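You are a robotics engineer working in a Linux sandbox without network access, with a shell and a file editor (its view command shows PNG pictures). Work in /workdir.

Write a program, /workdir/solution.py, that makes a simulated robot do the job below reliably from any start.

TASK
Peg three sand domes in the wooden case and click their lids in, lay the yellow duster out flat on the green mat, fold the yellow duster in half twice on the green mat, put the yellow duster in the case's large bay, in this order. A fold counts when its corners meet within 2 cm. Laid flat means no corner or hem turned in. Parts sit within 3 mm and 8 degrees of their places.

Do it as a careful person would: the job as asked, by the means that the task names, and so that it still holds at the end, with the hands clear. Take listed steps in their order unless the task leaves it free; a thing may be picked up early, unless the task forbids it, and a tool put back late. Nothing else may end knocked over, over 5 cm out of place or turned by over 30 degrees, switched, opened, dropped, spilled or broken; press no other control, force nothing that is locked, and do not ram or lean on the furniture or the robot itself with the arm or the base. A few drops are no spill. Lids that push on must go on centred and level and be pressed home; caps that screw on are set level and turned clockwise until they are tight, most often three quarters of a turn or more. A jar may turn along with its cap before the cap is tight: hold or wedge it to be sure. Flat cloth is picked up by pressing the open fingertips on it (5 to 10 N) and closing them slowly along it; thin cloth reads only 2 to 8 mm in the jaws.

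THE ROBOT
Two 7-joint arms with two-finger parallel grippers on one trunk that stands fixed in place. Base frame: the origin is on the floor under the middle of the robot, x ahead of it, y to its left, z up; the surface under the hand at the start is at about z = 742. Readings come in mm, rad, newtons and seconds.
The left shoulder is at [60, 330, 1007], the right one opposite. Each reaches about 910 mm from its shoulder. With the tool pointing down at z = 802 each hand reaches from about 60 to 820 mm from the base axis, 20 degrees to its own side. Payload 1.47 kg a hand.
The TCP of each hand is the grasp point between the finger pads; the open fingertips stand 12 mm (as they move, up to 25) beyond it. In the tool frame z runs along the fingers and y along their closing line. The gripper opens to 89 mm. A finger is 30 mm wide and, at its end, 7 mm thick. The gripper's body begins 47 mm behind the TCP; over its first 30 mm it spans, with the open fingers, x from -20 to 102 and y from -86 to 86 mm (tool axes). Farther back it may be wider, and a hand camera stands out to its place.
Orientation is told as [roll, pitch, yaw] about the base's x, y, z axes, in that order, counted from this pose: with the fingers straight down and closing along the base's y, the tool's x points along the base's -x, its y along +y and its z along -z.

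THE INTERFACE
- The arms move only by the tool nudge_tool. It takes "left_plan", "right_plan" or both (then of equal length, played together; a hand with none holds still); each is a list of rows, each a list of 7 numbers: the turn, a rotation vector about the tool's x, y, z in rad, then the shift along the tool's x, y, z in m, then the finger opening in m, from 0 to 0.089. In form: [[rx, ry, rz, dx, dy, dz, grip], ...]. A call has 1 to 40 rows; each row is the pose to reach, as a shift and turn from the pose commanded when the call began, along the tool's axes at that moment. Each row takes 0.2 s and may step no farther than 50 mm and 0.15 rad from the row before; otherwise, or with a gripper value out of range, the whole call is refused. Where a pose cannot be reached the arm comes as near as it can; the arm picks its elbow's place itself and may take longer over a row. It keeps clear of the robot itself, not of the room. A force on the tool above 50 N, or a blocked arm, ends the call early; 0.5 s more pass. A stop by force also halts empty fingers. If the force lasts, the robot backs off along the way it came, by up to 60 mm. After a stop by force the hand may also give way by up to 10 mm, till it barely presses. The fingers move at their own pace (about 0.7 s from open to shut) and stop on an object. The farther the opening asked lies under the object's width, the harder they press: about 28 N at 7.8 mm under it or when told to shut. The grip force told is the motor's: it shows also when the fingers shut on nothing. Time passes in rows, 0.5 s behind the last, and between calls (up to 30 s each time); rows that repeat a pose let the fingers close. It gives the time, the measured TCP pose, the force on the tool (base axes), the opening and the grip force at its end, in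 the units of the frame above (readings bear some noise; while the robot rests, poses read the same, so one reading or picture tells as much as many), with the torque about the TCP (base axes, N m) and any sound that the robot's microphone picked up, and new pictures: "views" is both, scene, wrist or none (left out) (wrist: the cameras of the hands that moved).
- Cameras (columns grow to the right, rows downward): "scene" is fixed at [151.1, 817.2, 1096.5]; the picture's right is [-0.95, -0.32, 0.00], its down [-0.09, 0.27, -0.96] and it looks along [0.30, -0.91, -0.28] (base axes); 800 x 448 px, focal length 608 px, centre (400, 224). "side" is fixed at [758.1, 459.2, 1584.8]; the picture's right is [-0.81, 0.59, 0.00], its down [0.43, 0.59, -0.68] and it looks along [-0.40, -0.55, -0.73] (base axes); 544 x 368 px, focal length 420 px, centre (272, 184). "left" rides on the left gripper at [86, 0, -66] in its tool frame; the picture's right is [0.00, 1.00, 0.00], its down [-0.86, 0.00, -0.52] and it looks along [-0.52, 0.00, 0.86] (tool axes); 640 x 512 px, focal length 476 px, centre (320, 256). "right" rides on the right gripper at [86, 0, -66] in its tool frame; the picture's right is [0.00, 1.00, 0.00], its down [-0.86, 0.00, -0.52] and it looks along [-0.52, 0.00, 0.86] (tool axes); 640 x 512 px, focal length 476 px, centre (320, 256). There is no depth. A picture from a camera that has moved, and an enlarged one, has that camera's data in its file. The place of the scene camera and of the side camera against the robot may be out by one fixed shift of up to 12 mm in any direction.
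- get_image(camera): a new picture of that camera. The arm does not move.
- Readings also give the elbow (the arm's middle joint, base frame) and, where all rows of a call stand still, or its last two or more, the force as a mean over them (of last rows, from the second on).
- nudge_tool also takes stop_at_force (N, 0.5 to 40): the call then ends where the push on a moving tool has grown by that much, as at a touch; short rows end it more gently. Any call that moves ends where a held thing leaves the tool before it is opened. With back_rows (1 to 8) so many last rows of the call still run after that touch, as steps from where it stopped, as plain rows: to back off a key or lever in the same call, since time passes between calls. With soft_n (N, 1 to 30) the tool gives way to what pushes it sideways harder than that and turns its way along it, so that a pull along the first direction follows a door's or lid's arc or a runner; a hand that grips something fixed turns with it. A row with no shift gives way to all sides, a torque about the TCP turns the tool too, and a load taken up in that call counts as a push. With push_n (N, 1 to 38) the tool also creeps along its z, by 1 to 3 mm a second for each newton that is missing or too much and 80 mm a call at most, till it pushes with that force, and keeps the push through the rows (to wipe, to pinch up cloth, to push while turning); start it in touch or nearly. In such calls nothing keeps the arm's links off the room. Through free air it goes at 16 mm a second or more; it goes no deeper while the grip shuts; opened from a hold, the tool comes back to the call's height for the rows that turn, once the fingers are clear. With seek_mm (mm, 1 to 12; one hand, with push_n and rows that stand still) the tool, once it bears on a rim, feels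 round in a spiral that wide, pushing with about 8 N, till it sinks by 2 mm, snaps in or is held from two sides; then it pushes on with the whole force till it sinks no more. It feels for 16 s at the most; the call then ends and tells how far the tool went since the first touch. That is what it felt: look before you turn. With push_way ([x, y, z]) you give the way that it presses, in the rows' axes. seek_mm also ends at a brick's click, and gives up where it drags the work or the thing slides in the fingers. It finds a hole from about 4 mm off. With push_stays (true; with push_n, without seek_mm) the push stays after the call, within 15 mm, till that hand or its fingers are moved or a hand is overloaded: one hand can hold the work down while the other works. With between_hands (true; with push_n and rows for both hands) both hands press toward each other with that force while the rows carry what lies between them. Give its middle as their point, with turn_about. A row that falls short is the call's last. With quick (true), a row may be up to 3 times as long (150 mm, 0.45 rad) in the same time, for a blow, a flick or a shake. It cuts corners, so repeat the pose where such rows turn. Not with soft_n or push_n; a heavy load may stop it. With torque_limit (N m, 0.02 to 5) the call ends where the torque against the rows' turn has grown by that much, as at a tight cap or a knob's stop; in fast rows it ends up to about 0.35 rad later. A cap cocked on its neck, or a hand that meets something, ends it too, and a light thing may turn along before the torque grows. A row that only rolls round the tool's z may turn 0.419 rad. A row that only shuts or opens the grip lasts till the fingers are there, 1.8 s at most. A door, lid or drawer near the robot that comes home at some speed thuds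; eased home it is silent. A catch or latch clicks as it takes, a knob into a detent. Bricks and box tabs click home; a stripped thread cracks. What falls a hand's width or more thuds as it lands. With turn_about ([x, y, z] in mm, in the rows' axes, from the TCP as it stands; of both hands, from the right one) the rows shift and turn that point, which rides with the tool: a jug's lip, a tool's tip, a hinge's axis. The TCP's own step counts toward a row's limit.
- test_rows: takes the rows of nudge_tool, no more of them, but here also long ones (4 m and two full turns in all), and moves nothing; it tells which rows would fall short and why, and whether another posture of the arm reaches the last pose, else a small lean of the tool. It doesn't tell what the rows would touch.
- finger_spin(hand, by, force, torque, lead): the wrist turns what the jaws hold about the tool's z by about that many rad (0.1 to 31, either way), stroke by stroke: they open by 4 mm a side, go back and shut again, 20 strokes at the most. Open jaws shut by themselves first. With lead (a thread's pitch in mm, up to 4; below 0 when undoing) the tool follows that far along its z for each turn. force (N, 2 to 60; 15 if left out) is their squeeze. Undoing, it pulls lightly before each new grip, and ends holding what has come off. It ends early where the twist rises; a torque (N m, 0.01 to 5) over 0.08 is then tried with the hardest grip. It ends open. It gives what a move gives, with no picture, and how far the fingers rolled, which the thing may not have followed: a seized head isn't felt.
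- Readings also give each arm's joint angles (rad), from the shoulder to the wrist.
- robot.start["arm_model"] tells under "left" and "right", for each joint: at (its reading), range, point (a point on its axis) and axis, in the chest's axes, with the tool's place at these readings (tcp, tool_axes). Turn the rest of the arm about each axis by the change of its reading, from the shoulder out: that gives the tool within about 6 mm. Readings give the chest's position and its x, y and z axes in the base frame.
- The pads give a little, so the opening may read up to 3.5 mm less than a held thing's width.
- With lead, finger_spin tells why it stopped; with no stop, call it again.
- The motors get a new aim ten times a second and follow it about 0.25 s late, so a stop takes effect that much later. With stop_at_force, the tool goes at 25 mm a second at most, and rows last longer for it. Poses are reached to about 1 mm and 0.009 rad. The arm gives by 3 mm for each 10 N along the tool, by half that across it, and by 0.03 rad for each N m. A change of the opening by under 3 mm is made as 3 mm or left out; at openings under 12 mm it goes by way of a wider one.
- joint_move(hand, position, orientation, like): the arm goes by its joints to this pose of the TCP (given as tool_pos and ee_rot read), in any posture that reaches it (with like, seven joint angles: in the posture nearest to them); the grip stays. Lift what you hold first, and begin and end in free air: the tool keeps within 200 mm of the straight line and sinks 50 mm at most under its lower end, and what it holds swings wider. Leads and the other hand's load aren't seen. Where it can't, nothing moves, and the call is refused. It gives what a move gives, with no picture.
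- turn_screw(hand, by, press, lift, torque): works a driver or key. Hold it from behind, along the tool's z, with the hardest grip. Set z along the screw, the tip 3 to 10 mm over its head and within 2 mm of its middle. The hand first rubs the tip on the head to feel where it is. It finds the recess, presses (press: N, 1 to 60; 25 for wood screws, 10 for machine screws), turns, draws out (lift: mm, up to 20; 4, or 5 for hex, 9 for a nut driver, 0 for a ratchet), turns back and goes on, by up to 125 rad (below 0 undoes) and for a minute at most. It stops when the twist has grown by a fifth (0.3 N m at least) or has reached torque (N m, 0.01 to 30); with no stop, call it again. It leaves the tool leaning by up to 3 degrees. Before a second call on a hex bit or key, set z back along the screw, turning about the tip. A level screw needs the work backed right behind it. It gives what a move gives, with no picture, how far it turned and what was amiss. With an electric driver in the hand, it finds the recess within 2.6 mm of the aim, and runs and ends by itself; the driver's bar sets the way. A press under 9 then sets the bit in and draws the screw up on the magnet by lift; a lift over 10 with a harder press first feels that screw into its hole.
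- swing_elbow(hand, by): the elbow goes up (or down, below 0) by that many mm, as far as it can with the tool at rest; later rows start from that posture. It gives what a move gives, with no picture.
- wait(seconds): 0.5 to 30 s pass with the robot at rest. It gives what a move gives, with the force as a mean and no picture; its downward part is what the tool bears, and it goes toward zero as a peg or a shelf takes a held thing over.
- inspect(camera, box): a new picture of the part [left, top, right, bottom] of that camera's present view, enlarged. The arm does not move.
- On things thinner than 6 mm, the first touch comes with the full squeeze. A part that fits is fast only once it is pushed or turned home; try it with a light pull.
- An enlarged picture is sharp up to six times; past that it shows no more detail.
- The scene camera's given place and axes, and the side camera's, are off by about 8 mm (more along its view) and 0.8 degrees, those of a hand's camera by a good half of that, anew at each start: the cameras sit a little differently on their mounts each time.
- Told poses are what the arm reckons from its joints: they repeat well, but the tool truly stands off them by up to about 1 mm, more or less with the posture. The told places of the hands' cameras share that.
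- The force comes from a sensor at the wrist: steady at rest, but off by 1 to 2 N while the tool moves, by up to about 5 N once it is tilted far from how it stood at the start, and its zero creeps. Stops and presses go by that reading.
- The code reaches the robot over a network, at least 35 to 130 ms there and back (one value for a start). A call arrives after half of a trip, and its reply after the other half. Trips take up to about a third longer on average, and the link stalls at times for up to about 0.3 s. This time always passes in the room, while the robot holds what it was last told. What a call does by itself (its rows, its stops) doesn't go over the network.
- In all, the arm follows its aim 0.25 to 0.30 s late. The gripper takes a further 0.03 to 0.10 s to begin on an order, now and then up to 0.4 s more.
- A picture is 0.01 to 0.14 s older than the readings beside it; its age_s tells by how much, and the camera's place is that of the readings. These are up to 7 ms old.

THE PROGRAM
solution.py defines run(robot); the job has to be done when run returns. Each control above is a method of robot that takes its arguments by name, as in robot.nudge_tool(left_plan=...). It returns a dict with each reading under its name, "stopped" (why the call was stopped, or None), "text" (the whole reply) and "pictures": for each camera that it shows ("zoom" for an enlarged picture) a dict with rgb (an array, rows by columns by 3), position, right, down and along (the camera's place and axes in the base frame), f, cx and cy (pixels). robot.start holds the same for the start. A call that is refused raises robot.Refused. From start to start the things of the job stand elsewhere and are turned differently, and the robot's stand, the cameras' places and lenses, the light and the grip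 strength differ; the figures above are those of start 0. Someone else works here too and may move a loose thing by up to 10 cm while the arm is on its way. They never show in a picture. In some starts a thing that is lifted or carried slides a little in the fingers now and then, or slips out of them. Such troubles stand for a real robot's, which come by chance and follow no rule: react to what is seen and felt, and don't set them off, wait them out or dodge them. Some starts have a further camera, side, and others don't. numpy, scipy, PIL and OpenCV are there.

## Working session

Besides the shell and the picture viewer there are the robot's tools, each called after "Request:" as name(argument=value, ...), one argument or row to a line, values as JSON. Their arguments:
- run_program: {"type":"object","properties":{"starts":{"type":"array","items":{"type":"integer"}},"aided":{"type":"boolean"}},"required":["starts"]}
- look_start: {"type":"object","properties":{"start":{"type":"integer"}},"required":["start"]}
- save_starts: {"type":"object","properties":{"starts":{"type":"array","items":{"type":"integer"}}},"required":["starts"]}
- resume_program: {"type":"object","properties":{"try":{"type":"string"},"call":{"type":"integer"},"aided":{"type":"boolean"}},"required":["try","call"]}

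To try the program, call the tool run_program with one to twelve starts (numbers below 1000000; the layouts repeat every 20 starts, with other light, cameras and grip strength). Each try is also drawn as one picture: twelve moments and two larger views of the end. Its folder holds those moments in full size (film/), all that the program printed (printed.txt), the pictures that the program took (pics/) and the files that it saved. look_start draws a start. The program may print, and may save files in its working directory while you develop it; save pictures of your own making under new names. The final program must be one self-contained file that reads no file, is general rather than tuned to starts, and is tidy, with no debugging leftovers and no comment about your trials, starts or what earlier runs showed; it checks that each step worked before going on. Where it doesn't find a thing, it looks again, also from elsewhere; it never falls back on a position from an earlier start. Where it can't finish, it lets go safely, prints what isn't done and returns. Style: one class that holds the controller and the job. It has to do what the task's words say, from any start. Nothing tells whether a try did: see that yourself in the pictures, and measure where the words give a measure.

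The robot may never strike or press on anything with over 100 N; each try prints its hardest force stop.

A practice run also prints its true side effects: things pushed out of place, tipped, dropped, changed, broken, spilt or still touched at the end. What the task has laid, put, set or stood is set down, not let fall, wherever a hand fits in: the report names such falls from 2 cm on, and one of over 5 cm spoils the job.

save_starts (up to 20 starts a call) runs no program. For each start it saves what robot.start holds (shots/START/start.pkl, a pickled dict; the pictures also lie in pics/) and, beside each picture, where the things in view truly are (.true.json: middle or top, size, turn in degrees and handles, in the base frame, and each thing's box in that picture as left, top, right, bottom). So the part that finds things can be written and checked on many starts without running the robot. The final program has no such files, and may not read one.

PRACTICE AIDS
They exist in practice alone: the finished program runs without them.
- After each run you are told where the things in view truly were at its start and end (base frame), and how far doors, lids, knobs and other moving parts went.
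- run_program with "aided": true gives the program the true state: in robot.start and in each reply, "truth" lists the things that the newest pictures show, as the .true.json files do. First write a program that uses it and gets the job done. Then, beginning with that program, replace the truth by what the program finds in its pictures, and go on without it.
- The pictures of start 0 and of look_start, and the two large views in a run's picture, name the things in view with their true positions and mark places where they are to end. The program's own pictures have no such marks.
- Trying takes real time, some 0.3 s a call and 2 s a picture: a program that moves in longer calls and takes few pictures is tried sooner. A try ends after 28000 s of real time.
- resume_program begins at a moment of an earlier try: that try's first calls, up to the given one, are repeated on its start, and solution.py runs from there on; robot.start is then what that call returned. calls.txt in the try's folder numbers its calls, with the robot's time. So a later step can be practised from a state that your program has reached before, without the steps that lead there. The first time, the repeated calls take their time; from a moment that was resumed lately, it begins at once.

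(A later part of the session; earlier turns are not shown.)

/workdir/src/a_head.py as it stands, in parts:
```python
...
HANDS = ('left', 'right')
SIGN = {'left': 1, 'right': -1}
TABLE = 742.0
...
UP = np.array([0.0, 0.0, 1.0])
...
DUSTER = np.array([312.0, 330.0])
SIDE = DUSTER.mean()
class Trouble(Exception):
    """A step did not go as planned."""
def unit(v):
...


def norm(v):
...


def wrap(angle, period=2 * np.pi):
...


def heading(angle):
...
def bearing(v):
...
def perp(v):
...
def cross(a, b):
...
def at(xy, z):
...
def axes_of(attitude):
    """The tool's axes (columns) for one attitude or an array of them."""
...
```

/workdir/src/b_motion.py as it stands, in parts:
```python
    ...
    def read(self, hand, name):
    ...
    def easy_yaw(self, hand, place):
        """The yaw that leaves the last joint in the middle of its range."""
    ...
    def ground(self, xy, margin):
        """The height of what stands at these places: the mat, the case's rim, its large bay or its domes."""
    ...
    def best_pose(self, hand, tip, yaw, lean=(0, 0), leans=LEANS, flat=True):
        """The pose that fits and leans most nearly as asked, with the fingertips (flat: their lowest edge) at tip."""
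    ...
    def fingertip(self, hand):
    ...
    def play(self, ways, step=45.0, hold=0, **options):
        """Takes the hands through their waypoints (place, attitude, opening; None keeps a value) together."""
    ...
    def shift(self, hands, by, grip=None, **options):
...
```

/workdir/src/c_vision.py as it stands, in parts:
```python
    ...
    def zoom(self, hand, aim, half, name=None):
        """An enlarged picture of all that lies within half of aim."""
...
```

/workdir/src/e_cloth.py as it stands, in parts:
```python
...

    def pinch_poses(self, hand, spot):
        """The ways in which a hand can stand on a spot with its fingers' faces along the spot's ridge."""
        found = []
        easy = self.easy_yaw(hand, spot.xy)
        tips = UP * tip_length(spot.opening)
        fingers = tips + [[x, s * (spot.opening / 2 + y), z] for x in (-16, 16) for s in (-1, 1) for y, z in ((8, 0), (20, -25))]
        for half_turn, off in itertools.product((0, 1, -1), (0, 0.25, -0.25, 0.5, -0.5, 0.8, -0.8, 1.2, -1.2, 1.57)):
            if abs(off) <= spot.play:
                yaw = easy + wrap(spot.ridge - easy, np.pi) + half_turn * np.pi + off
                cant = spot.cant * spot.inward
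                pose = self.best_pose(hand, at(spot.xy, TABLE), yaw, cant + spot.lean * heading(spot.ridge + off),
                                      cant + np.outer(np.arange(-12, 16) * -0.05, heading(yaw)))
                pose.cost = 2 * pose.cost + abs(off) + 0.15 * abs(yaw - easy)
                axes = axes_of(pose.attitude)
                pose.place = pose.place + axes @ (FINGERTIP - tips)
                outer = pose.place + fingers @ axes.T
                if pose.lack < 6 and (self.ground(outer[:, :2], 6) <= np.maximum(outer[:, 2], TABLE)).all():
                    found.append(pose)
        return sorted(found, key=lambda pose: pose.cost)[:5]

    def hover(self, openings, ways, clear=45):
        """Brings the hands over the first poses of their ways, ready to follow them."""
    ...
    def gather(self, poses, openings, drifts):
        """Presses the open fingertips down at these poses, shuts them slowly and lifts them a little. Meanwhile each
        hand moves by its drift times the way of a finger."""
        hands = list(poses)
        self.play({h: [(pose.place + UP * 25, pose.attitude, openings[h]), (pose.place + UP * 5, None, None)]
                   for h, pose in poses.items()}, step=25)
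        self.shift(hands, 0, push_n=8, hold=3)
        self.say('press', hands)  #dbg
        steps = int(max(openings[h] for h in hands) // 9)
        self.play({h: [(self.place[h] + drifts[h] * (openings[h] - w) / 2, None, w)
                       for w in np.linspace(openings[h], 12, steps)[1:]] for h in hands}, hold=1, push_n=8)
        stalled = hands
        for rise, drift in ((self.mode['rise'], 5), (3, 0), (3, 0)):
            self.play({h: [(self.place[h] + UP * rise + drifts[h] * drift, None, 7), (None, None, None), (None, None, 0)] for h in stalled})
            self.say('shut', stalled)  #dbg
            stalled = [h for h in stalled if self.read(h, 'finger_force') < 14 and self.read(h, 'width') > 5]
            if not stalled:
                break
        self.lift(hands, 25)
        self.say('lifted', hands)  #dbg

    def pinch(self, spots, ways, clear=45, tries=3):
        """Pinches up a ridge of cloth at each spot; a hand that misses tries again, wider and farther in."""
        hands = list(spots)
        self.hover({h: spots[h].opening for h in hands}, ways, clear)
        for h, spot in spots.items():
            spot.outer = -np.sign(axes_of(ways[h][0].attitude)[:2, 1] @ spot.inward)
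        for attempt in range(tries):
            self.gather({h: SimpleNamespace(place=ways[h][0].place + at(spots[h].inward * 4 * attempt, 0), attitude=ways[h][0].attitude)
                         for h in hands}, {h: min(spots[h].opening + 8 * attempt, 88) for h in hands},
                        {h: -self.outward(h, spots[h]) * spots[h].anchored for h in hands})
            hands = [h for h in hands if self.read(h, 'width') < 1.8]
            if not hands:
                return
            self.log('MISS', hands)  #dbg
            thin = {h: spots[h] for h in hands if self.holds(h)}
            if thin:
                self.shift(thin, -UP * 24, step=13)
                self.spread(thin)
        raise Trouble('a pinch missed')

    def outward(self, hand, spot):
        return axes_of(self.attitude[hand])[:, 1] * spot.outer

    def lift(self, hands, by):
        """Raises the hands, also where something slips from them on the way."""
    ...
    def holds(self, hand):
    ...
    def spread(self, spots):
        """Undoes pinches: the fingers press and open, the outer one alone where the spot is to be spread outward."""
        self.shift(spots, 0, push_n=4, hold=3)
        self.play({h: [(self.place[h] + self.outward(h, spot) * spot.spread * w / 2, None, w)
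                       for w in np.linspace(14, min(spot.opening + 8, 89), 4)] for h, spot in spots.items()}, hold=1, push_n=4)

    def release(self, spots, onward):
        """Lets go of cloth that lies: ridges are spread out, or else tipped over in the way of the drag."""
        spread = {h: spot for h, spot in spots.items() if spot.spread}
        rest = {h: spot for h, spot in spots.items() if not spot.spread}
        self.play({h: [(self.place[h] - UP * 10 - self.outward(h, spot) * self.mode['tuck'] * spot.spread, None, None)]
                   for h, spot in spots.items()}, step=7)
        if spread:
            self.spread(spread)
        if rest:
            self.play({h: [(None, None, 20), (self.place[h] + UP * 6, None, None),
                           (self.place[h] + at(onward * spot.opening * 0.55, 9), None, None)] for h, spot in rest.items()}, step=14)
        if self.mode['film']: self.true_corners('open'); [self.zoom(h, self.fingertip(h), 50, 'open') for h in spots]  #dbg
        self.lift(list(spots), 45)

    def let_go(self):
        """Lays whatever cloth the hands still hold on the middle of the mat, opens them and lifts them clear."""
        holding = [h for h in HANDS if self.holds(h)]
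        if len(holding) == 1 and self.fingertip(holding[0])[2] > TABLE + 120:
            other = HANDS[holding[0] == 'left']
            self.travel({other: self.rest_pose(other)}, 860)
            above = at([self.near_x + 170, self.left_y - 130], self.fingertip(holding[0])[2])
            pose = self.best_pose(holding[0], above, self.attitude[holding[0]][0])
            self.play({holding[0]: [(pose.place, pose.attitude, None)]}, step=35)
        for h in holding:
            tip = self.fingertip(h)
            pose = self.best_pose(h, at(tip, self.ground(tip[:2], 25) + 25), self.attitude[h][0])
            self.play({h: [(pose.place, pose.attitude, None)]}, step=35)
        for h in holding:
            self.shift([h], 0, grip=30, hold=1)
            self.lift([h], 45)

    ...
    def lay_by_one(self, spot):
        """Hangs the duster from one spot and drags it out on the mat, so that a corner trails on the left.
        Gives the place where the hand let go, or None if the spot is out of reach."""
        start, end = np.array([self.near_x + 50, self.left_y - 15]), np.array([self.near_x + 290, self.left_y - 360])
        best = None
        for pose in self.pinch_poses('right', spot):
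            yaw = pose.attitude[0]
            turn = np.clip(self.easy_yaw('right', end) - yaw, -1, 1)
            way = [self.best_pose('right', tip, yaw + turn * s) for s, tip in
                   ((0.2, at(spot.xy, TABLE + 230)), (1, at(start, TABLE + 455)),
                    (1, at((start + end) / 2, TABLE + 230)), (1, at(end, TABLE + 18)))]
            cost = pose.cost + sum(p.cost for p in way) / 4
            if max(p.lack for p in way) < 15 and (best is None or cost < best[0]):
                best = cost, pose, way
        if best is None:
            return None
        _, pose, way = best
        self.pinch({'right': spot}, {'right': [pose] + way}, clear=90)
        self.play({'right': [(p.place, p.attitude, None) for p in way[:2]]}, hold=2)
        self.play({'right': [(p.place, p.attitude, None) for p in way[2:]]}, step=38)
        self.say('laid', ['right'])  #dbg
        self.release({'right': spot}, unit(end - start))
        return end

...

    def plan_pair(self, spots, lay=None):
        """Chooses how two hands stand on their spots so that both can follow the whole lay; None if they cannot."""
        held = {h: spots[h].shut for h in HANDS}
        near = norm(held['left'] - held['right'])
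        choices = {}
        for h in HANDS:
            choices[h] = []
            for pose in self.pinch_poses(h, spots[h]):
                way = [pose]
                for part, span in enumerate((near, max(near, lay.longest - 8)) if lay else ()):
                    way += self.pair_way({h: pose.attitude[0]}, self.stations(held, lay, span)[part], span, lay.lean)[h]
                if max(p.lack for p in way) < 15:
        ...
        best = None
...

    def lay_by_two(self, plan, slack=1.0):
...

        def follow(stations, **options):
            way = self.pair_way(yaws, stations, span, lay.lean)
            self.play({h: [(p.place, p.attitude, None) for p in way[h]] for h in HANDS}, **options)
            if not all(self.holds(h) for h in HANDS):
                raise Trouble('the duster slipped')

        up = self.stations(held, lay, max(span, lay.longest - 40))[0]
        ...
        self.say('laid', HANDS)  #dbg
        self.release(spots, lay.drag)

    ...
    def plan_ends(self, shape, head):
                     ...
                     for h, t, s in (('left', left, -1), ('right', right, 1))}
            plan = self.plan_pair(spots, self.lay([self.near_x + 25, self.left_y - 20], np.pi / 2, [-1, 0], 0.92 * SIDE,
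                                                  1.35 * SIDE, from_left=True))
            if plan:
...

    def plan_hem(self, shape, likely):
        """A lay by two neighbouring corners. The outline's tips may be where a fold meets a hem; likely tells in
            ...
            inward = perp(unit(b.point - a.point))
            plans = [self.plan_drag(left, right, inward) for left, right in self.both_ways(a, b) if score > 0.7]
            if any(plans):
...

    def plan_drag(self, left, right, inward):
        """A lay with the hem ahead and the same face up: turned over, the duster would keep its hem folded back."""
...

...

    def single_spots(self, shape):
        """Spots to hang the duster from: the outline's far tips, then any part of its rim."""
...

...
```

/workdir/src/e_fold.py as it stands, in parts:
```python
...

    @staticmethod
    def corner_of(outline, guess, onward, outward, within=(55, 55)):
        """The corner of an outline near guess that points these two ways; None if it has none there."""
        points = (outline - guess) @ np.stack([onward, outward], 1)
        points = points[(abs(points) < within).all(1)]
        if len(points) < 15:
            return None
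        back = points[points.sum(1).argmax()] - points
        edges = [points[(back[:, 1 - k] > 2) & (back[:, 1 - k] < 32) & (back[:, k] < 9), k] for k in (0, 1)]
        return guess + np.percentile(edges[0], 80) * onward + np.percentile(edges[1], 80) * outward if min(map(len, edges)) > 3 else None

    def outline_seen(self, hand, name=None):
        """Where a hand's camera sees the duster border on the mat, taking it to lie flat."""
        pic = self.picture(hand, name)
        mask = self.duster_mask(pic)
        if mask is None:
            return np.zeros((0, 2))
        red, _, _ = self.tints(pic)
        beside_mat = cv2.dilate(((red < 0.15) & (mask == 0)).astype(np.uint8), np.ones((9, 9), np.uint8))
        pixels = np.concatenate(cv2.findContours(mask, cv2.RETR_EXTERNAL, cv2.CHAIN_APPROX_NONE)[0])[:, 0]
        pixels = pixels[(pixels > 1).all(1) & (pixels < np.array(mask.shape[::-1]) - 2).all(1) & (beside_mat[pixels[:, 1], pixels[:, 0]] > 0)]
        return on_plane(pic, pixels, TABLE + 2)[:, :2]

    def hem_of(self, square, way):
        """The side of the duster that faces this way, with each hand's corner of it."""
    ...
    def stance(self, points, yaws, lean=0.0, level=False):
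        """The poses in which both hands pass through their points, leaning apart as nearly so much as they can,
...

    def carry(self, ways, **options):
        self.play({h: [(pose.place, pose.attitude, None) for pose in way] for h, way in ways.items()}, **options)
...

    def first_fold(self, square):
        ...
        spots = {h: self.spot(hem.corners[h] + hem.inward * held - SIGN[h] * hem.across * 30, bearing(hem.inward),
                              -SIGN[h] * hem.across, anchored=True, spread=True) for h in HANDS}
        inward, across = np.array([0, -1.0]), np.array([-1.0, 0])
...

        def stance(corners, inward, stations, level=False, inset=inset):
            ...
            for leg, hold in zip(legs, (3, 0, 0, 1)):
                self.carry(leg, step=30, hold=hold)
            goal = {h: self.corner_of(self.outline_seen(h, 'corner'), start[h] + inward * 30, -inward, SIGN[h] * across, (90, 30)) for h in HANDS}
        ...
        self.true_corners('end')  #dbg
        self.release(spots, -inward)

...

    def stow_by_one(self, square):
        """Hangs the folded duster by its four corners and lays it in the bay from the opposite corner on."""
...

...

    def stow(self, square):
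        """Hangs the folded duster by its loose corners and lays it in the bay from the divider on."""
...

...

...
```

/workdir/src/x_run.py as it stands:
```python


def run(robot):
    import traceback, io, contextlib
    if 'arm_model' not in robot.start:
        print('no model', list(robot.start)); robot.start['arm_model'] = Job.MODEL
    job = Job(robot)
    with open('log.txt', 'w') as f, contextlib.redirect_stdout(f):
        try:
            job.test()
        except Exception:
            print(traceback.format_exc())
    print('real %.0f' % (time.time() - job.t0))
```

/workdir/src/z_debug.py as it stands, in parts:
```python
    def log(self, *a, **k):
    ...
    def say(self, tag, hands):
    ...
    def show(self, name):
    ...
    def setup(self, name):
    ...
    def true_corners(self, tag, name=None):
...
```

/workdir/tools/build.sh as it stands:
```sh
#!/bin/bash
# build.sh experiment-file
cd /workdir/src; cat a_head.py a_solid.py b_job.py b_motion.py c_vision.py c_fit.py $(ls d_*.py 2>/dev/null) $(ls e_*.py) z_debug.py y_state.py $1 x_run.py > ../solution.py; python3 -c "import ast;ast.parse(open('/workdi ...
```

View /workdir/tmp/a.png

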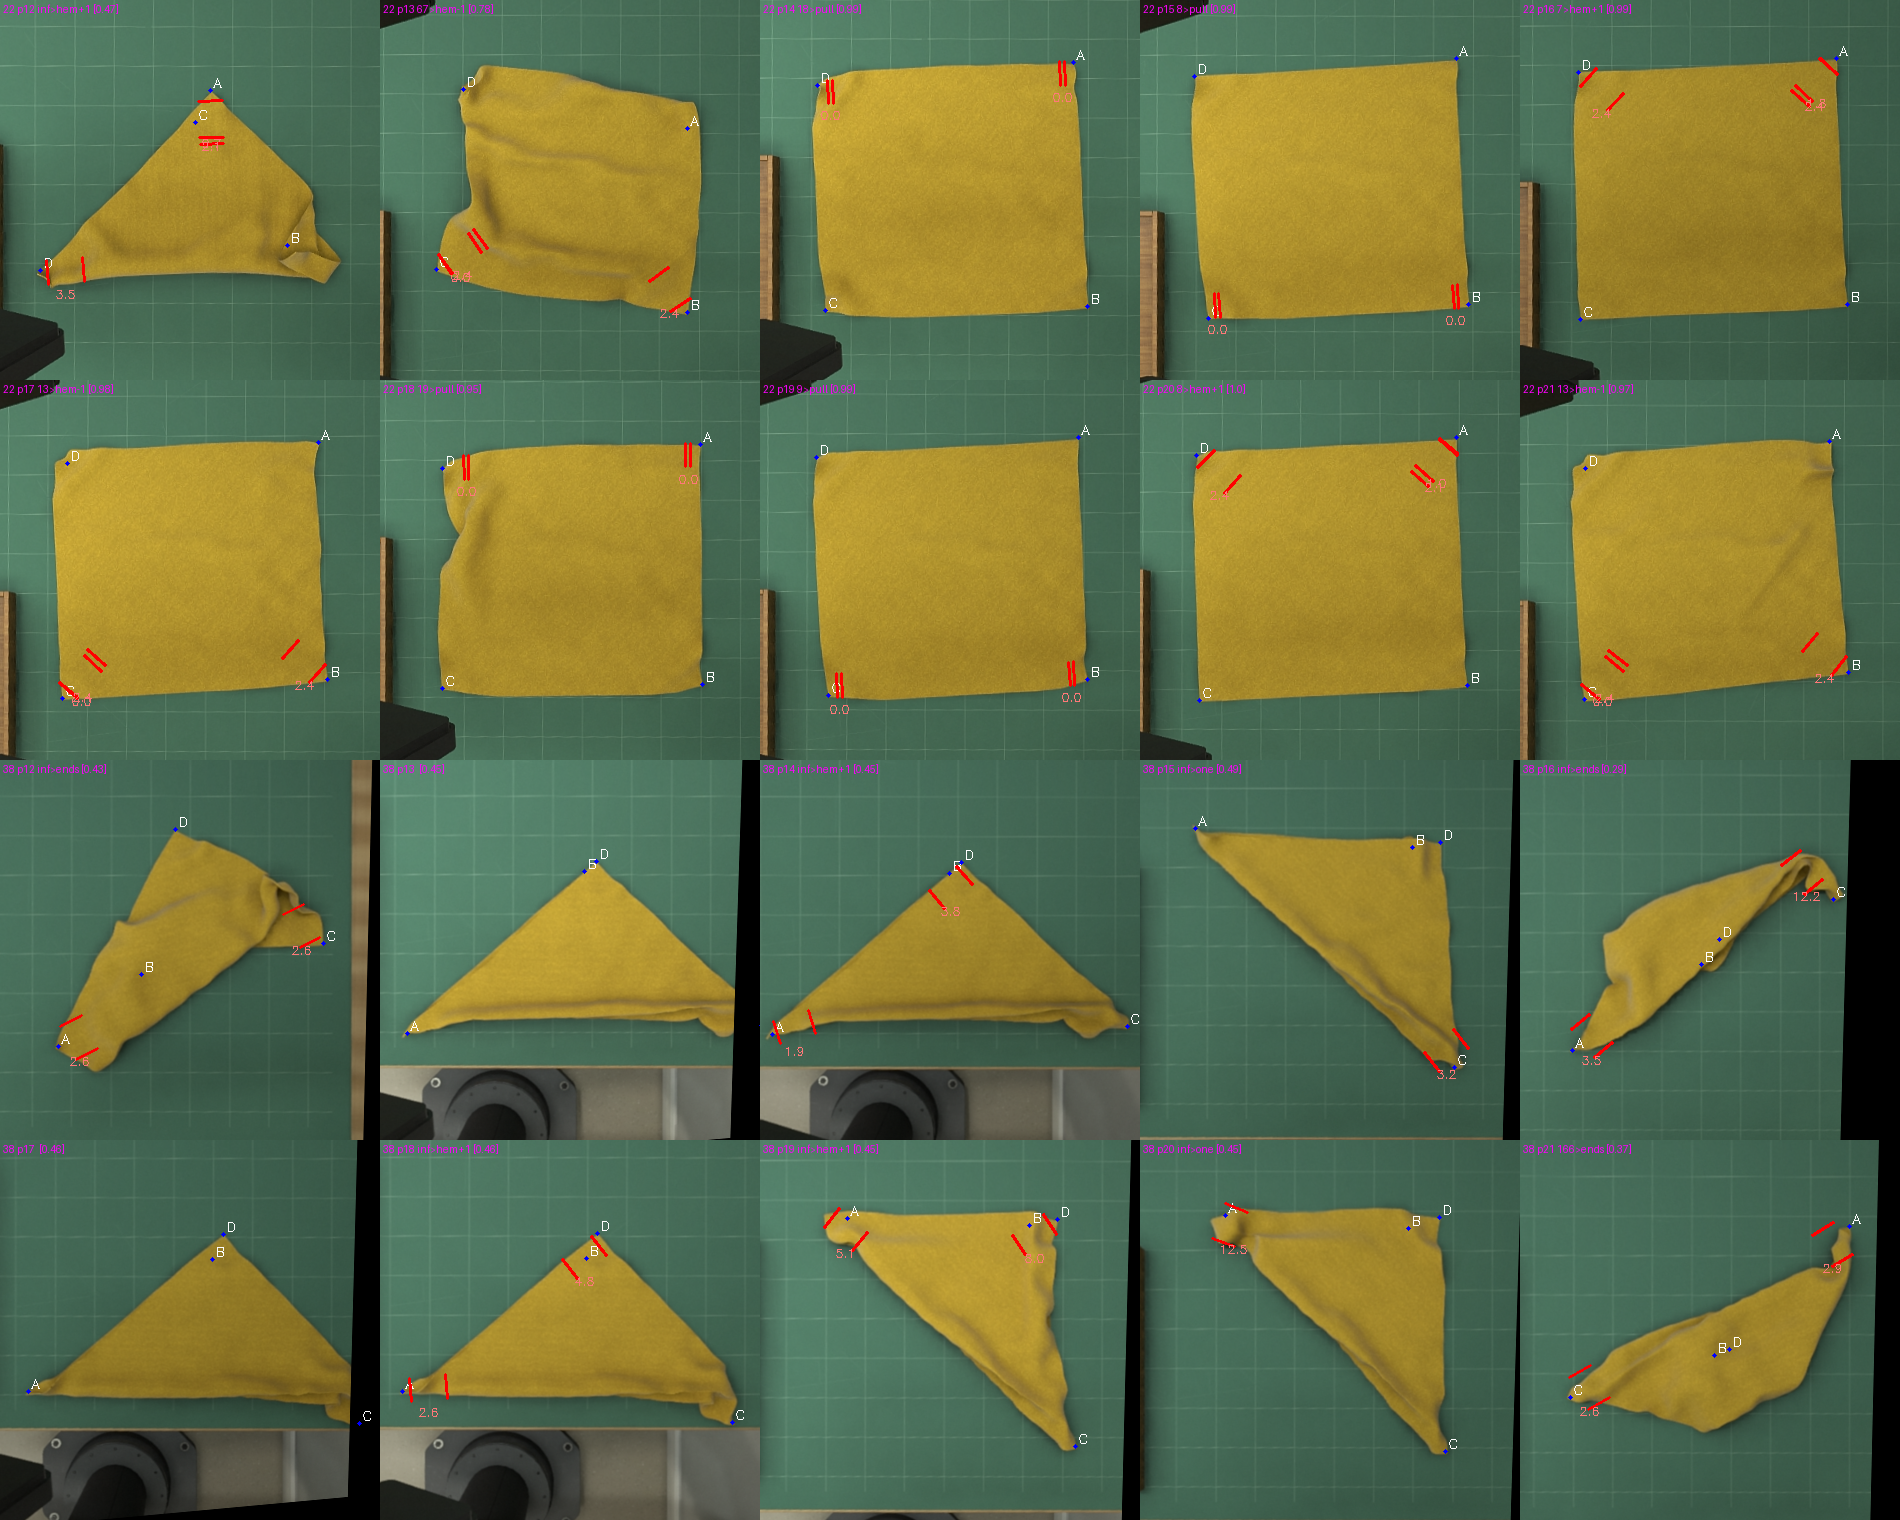

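```bash
cd /workdir; python3 tools/state.py runs/021_start{20,21,22,23,25,26,30,33,34,35,37,38}; python3 - <<'EOF'
import re
p='src/e_cloth.py'; s=open(p).read()
def rep(a,b,n=1):
    global s
    assert s.count(a)>=1,a
    s=s.replace(a,b) if n==0 else s.replace(a,b,n)
rep(s[s.index("    @staticmethod\n    def spot("):s.index("    def pinch_poses")], '''    @staticmethod
    def spot(xy, ridge, inward, opening=40, play=0.0, neat=False, deeper=None, most=np.inf):
        """A place to pinch: the way its ridge will run (give or take play) and the way into the cloth. In a neat
        pinch the inner finger stays put, and the ridge is spread out afterwards. The spot moves by deeper for each
        mm more of opening; a pinch thicker than most has caught a second layer."""
        return SimpleNamespace(xy=xy, ridge=ridge, inward=inward, opening=opening, play=play, neat=neat, most=most,
                               deeper=inward / 2 if deeper is None else deeper, shut=xy + neat * inward * opening / 2)

''')
rep('''                cant = spot.cant * spot.inward
                pose = self.best_pose(hand, at(spot.xy, TABLE), yaw, cant + spot.lean * heading(spot.ridge + off),
                                      cant + np.outer(np.arange(-12, 16) * -0.05, heading(yaw)))
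''','''                pose = self.best_pose(hand, at(spot.xy, TABLE), yaw, leans=np.outer(np.arange(-12, 16) * -0.05, heading(yaw)))
''')
rep('''        for rise, drift in ((self.mode['rise'], 5), (3, 0), (3, 0)):
            self.play({h: [(self.place[h] + UP * rise + drifts[h] * drift, None, 7), (None, None, None), (None, None, 0)] for h in stalled})
''','''        for drift, opening in ((5, 7), (0, 0), (0, 0)):
            self.play({h: [(self.place[h] + UP * 3 + drifts[h] * drift, None, opening), (None, None, None), (None, None, 0)] for h in stalled})
''')
rep(s[s.index("    def pinch(self"):s.index("    def outward")], '''    def pinch(self, spots, ways, clear=45, tries=4):
        """Pinches up a ridge of cloth at each spot. A hand that misses tries again with a larger bite, and one that
        has caught two layers with a smaller one."""
        hands, bites = list(spots), dict.fromkeys(spots, 0.0)
        self.hover({h: spots[h].opening for h in hands}, ways, clear)
        for h, spot in spots.items():
            spot.outer = -np.sign(axes_of(ways[h][0].attitude)[:2, 1] @ spot.inward)
        for attempt in range(tries):
            self.gather({h: SimpleNamespace(place=ways[h][0].place + at(spots[h].deeper * bites[h], 0), attitude=ways[h][0].attitude)
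                         for h in hands}, {h: spots[h].opening + bites[h] for h in hands},
                        {h: -self.outward(h, spots[h]) * spots[h].neat for h in hands})
            widths = {h: self.read(h, 'width') for h in hands}
            hands = [h for h in hands if widths[h] < 1.8 or (widths[h] > spots[h].most and attempt < 2)]
            if not hands:
                return
            self.log('MISS', hands, widths)  #dbg
            for h in hands:
                bites[h] += -8 if widths[h] >= 1.8 else 8 if bites[h] >= 0 else 5
            held = {h: spots[h] for h in hands if self.holds(h)}
            if held:
                self.shift(held, -UP * 24, step=13)
                self.spread(held)
        raise Trouble('a pinch missed')

''')
rep("spot.spread * w / 2","spot.neat * w / 2")
rep("the outer one alone where the spot is to be spread outward","in a neat pinch the outer one alone")
rep(s[s.index("    def release(self"):s.index("    def let_go")], '''    def release(self, spots, onward=None):
        """Lets go of cloth that lies: the ridges are spread out, or else tipped over by that much in the way of the drag."""
        self.play({h: [(self.place[h] - UP * 10 - self.outward(h, spot) * 5 * spot.neat, None, None)] for h, spot in spots.items()}, step=7)
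        if onward is None:
            self.spread(spots)
        else:
            self.play({h: [(None, None, 20), (self.place[h] + UP * 6, None, None), (self.place[h] + at(onward, 9), None, None)]
                       for h in spots}, step=14)
        if self.mode['film']: self.true_corners('open'); [self.zoom(h, self.fingertip(h), 50, 'open') for h in spots]  #dbg
        self.lift(list(spots), 45)

''')
rep("self.release({'right': spot}, unit(end - start))","self.release({'right': spot}, unit(end - start) * 22)")
rep(s[s.index("    @staticmethod\n    def lay(middle"):s.index("    def plan_pair")], '''    @staticmethod
    def lay(end, drag, length, longest, tip=None, from_left=False):
        """A two-handed lay: where it ends, whether it is dragged away from the robot (1) or towards it (-1), the
        length that hangs below the hands, the most that may lie between them, and how far the pinches are tipped over."""
        return SimpleNamespace(end=np.array(end), drag=np.array([drag, 0.0]), length=length, longest=longest, tip=tip, from_left=from_left)

    @staticmethod
    def stations(held, lay, span):
        """The stations from the pinch up to where the cloth hangs, and from there down to where it lies."""
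        middle, angle = (held['left'] + held['right']) / 2, bearing(held['left'] - held['right'])
        turn = wrap(np.pi / 2 - angle)
        end = lay.end - [0, span / 2 * lay.from_left]
        hang = end - lay.drag * (lay.length + 30)
        up = [(middle + (hang - middle) * onward ** 2, angle + turn * onward, TABLE + 25 + lay.length * rise, turn * onward)
              for onward, rise in ((0.25, 0.34), (0.5, 0.68), (0.75, 1), (1, 1))]
        down = [(hang + (end - hang) * s, angle + turn, TABLE + height, turn) for s, height in
                ((0, lay.length + 22), (0.33, lay.length * 0.7), (0.66, lay.length * 0.36), (0.9, 28), (1, 13))]
        return up, down

    def pair_way(self, hand, yaw, stations, span):
        """A hand's poses at stations (middle, direction from right to left, height, turn from the pinch)."""
        return [self.best_pose(hand, at(middle + SIGN[hand] * heading(angle) * span / 2, z), yaw + turn) for middle, angle, z, turn in stations]

''')
rep("way += self.pair_way({h: pose.attitude[0]}, self.stations(held, lay, span)[part], span, lay.lean)[h]","way += self.pair_way(h, pose.attitude[0], self.stations(held, lay, span)[part], span)")
rep('''            way = self.pair_way(yaws, stations, span, lay.lean)
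            self.play({h: [(p.place, p.attitude, None) for p in way[h]] for h in HANDS}, **options)
            if not all(self.holds(h) for h in HANDS):
                raise Trouble('the duster slipped')
''','''            self.carry_cloth({h: self.pair_way(h, yaws[h], stations, span) for h in HANDS}, **options)
''')
rep("self.release(spots, lay.drag)","self.release(spots, lay.tip and lay.drag * lay.tip)")
rep('''self.lay([self.near_x + 25, self.left_y - 20], np.pi / 2, [-1, 0], 0.92 * SIDE,
                                                  1.35 * SIDE, from_left=True))''','''self.lay([self.near_x + 25, self.left_y - 20], -1, 0.92 * SIDE, 1.35 * SIDE, 22, True))''')
rep("def plan_hem(self, shape, likely):","def plan_hem(self, shape, likely, over):")
rep("plans = [self.plan_drag(left, right, inward) for","plans = [self.plan_drag(left, right, inward, over, 3.2 if openness < 0.3 else np.inf) for")
rep(s[s.index("    def plan_drag"):s.index("    def single_spots")], '''    def plan_drag(self, left, right, inward, over, most):
        """A lay with the hem ahead, and with the same face up unless the duster is to be turned over."""
        across = unit(left.point - right.point)
        onward = np.sign(cross(across, inward)) * (-1 if over else 1)
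        spots = {'left': self.corner_spot(left, -across, inward, most), 'right': self.corner_spot(right, across, inward, most)}
        x = self.near_x + 15 + 30 * over if onward < 0 else max(self.near_x - 25, self.mat[0] + 20) + SIDE + 15 - 30 * over
        plan = self.plan_pair(spots, self.lay([x, self.left_y - SIDE / 2 - 22], onward, SIDE - 15, SIDE - 20, 50 if over else None))
        if plan:
            plan.likely = [(unit([-onward, s]), 0.7) for s in (0.8, -0.8)] + [
                (unit([onward, s]), min(0.4, 0.4 * tip.trust)) for tip, s in ((left, 1), (right, -1))]
        return plan

    def corner_spot(self, tip, along, inward, most):
        if tip.real > 0.5:
            return self.spot(tip.corner + along * 30 + inward * 15, bearing(inward), along, 40, 0.5, True, along / 2 + 0.7 * inward, most)
        into = unit(2 * tip.inward + inward + along)
        return self.spot(tip.point + into * 32, bearing(perp(into)), into, play=1.2, neat=True)

''')
rep('''    @staticmethod
    def flaw(square):''','''    def short_lines(self, square):
        """Lines across the duster, as the points where they leave its outline; those that lack the most length first."""
        a, b, c, d = square.corners
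        shares = np.linspace(0.07, 0.93, 5)[:, None]
        longer = square.sides[::2].max() > square.sides[1::2].max()
        lines = [(a, c, norm(DUSTER)), (b, d, norm(DUSTER))]
        for (p, q, r, s), length in zip(((a, b, d, c), (b, c, a, d)), DUSTER[::1 if longer else -1]):
            lines += [(u, v, length) for u, v in zip(p + shares * (q - p), r + shares * (s - r))]
        found = []
        for u, v, length in lines:
            near = square.line[abs(cross(square.line - u, unit(v - u))) < 5]
            if len(near) > 1:
                ends = near[[(near @ (v - u)).argmin(), (near @ (v - u)).argmax()]]
                found.append((norm(ends[1] - ends[0]) - length, ends))
        self.log('lacks', [round(f[0]) for f in found])  #dbg
        return [ends for _, ends in sorted(found, key=lambda f: f[0])]

    def stroke(self, ends, draw=0.0, press=3, hands=HANDS):
        """Strokes outward over both ends of a line across the duster, while the other hand holds it down."""
        ends = dict(zip(HANDS, sorted(ends, key=lambda end: -end @ [-0.9, 1])))
        points, yaws, self.end = {}, {}, dict.fromkeys(HANDS, 0)
        for h, other in (HANDS, HANDS[::-1]):
            out = unit(ends[h] - ends[other])
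            beyond = [xy for xy in ends[h] + np.arange(-20, 36, 5)[:, None] * out if self.ground(xy, 24) == TABLE and xy[0] > self.mat[0] + 10]
            if not beyond:
                raise Trouble('there is no room to stroke')
            points[h] = np.array([at(beyond[-1], TABLE), at(ends[h] - 60 * out, TABLE)])
            easy = self.easy_yaw(h, ends[h])
            yaws[h] = easy + wrap(bearing(perp(out)) - easy, np.pi)
        ways = {h: way[::-1] for h, way in self.stance(points, yaws).items()}
        self.hover(dict.fromkeys(HANDS, 0), ways)
        for h in hands:
            other = HANDS[h == 'left']
            self.play({g: [(way[0].place + UP * 40, None, None), (way[0].place + UP * 6, None, None)] for g, way in ways.items()}, step=25)
            if draw:
                self.shift([h], 0, push_n=press, hold=3)
                self.shift([other], 0, push_n=14, hold=3)
                self.say('held', HANDS)  #dbg
                way = ways[h][1].place - ways[h][0].place
                self.play({h: [(self.place[h] + way * (1 - draw), None, None)], other: [(self.place[other] - way * draw, None, None)]}, step=6, hold=1)
            else:
                self.shift([other], 0, push_n=10, hold=3)
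                self.shift([h], 0, push_n=press, hold=3)
                self.say('held', HANDS)  #dbg
                self.shift([h], ways[h][1].place - ways[h][0].place, step=10, hold=1, push_n=press)
            self.say('stroked', HANDS)  #dbg
            self.lift(HANDS, 40)

    @staticmethod
    def flaw(square):''')
open(p,'w').write(s)

p='src/e_fold.py'; s=open(p).read()
s=s.replace("self.carry(","self.carry_cloth(").replace("def carry(","def carry_cloth(")
rep("anchored=True, spread=True)","neat=True)")
rep("self.release(spots, -inward)","self.release(spots)")
rep(s[s.index("    def stow_by_one"):s.index("    def stow(self")],"")
open(p,'w').write(s)
EOF
cat > src/x_stroke.py <<'EOF'

    MODE = dict(film=False, grips2=[(20, 66), (24, 74), (28, 82)], grips4=[(26, 76), (30, 84), (36, 88)], inset4=44, drift=0.35, ends=(-1, -1), lean4=0.4, one=False)

    def test(self):
        self.setup('021_start25')
        self.mode = dict(self.MODE)
        for k in range(3):
            square = self.show('top')
            if self.flaw(square) < 8: return
            self.stroke(self.short_lines(square)[0])
        self.show('top')
EOF
tools/build.sh x_stroke.py; grep -n "def carry" src/*.py
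```

```text
src/d_1parts.py:168:    def carry(self, place, attitude):
src/e_fold.py:93:    def carry_cloth(self, ways, **options):
```

```bash
cd /workdir; cat >> tools/build.sh <<'EOF'
grep -oE "^    def \w+" ../solution.py | sort | uniq -d | sed 's/^/DUPLICATE/'
EOF
tools/build.sh x_stroke.py; ST=0 SHOW="stance elbow MISS" python3 tools/mockfold.py 13 15 6 2>&1 | cut -c1-200 | head -90
```

```text
===== 13 [490.0, 50.0, 754.0]
stance cost 0.02 gap 18 [[-1.57, -0.0, -0.15], [-1.57, -0.0, -0.0]]
stance cost 0.03 gap 18 [[-1.57, 0.05, -0.15], [-1.57, -0.05, 0.05]]
stance cost 0.12 gap 21 [[-1.57, 0.05, -0.25], [-1.57, -0.1, 0.2]]
stance cost 0.14 gap 24 [[-1.57, 0.2, -0.3], [-1.57, 0.0, 0.1]]
stance cost 0.07 gap 19 [[-1.57, 0.15, -0.15], [-1.57, -0.1, 0.1]]
   GAP -8 [ 410. -315.  948.] [ 628. -325.  945.] {}
stance cost 0.07 gap 19 [[-1.57, 0.0, -0.25], [-1.57, -0.0, 0.1]]
stance cost 0.00 gap 83 [[-6.44, 0.05, -0.45], [-2.98, -0.05, 0.45]]
stance cost 0.00 gap 70 [[-5.66, 0.0, -0.7], [-3.77, 0.0, 0.7]]
stance cost 0.01 gap 59 [[-4.87, -0.05, -0.85], [-4.56, -0.05, 0.85]]
stance cost 0.01 gap 65 [[-3.93, 0.0, -0.9], [-5.5, 0.05, 0.85]]
stance cost 0.01 gap 67 [[-3.93, 0.05, -0.95], [-5.5, 0.05, 0.85]]
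stance cost 0.03 gap 64 [[-3.93, 0.15, -0.85], [-5.5, 0.0, 0.8]]
stance cost 0.01 gap 67 [[-3.93, 0.05, -0.95], [-5.5, 0.05, 0.85]]
stance cost 0.03 gap 64 [[-3.93, 0.15, -0.85], [-5.5, 0.0, 0.8]]
stance cost 0.00 gap 68 [[-2.36, 0.0, -0.4], [-3.93, 0.0, 0.4]]
stance cost 0.00 gap 68 [[-2.36, 0.0, -0.4], [-3.93, 0.0, 0.4]]
stance cost 0.00 gap 68 [[-2.36, 0.0, -0.4], [-3.93, 0.0, 0.4]]
stance cost 0.00 gap 68 [[-2.36, 0.0, -0.4], [-3.93, 0.0, 0.4]]
stance cost 0.00 gap 68 [[-2.36, 0.0, -0.4], [-3.93, 0.0, 0.4]]
cpu 6.670891523361206 margin 226.77114896136396
===== 15 [540.0, 200.0, 754.0]
stance cost 0.12 gap 44 [[-1.57, 0.0, -0.0], [-1.57, -0.0, 0.35]]
stance cost 0.17 gap 29 [[-1.57, 0.1, -0.1], [-1.57, 0.3, 0.25]]
stance cost 0.17 gap 21 [[-1.57, 0.1, -0.1], [-1.57, 0.25, 0.3]]
stance cost 0.07 gap 19 [[-1.57, 0.05, -0.25], [-1.57, -0.05, 0.05]]
stance cost 0.04 gap 20 [[-1.57, 0.1, -0.1], [-1.57, -0.1, 0.1]]
elbow right 3 [-8. 40.]
stance cost 0.03 gap 19 [[-1.57, 0.0, -0.15], [-1.57, -0.0, 0.1]]
stance cost 0.04 gap 70 [[-6.44, 0.05, -0.25], [-2.98, -0.05, 0.45]]
stance cost 0.00 gap 68 [[-5.66, 0.0, -0.7], [-3.77, 0.0, 0.7]]
stance cost 0.01 gap 58 [[-4.87, 0.0, -0.9], [-4.56, 0.05, 0.85]]
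stance cost 0.01 gap 62 [[-3.93, 0.0, -0.9], [-5.5, 0.0, 0.8]]
stance cost 0.01 gap 61 [[-3.93, 0.05, -0.85], [-5.5, 0.0, 0.8]]
stance cost 0.02 gap 62 [[-3.93, 0.1, -0.9], [-5.5, 0.0, 0.8]]
elbow right -5 [ 8. 37.]
elbow right 5 [-13.  40.]
stance cost 0.01 gap 61 [[-3.93, 0.05, -0.85], [-5.5, 0.0, 0.8]]
stance cost 0.02 gap 62 [[-3.93, 0.1, -0.9], [-5.5, 0.0, 0.8]]
stance cost 0.00 gap 67 [[-2.36, 0.0, -0.4], [-3.93, 0.0, 0.4]]
stance cost 0.00 gap 67 [[-2.36, 0.0, -0.4], [-3.93, 0.0, 0.4]]
stance cost 0.00 gap 67 [[-2.36, 0.0, -0.4], [-3.93, 0.0, 0.4]]
stance cost 0.00 gap 67 [[-2.36, 0.0, -0.4], [-3.93, 0.0, 0.4]]
stance cost 0.00 gap 67 [[-2.36, 0.0, -0.4], [-3.93, 0.0, 0.4]]
elbow right 5 [-41.  71.]
elbow right -2 [-12.  43.]
elbow right -9 [-30.  32.]
cpu 5.587587356567383 margin 169.5166968118466
===== 6 [440.0, 0.0, 754.0]
stance cost 0.04 gap 18 [[-1.57, 0.0, -0.15], [-1.57, -0.0, 0.1]]
stance cost 0.05 gap 18 [[-1.57, 0.05, -0.15], [-1.57, -0.05, 0.15]]
stance cost 0.16 gap 18 [[-1.57, 0.05, -0.35], [-1.57, -0.05, 0.15]]
stance cost 0.29 gap 44 [[-1.57, 0.2, -0.5], [-1.57, 0.0, 0.0]]
stance cost 0.10 gap 22 [[-1.57, 0.1, -0.2], [-1.57, -0.1, 0.2]]
stance cost 0.10 gap 20 [[-1.57, 0.0, -0.3], [-1.57, 0.0, 0.1]]
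stance cost 0.00 gap 83 [[-6.44, 0.05, -0.45], [-2.98, -0.05, 0.45]]
stance cost 0.00 gap 70 [[-5.66, 0.0, -0.7], [-3.77, 0.0, 0.7]]
stance cost 0.01 gap 59 [[-4.87, -0.05, -0.85], [-4.56, -0.05, 0.85]]
stance cost 0.01 gap 65 [[-3.93, 0.0, -0.9], [-5.5, 0.05, 0.85]]
stance cost 0.27 gap 62 [[-3.93, 0.35, -0.7], [-5.5, 0.05, 0.85]]
stance cost 0.84 gap 61 [[-3.93, 0.35, -0.7], [-5.5, 0.0, 0.8]]
stance cost 0.27 gap 62 [[-3.93, 0.35, -0.7], [-5.5, 0.05, 0.85]]
stance cost 0.84 gap 61 [[-3.93, 0.35, -0.7], [-5.5, 0.0, 0.8]]
stance cost 0.00 gap 68 [[-2.36, 0.0, -0.4], [-3.93, 0.0, 0.4]]
stance cost 0.00 gap 68 [[-2.36, 0.0, -0.4], [-3.93, 0.0, 0.4]]
stance cost 0.00 gap 68 [[-2.36, 0.0, -0.4], [-3.93, 0.0, 0.4]]
stance cost 0.00 gap 68 [[-2.36, 0.0, -0.4], [-3.93, 0.0, 0.4]]
stance cost 0.00 gap 68 [[-2.36, 0.0, -0.4], [-3.93, 0.0, 0.4]]
cpu 5.8759660720825195 margin 290.74526122581045
```

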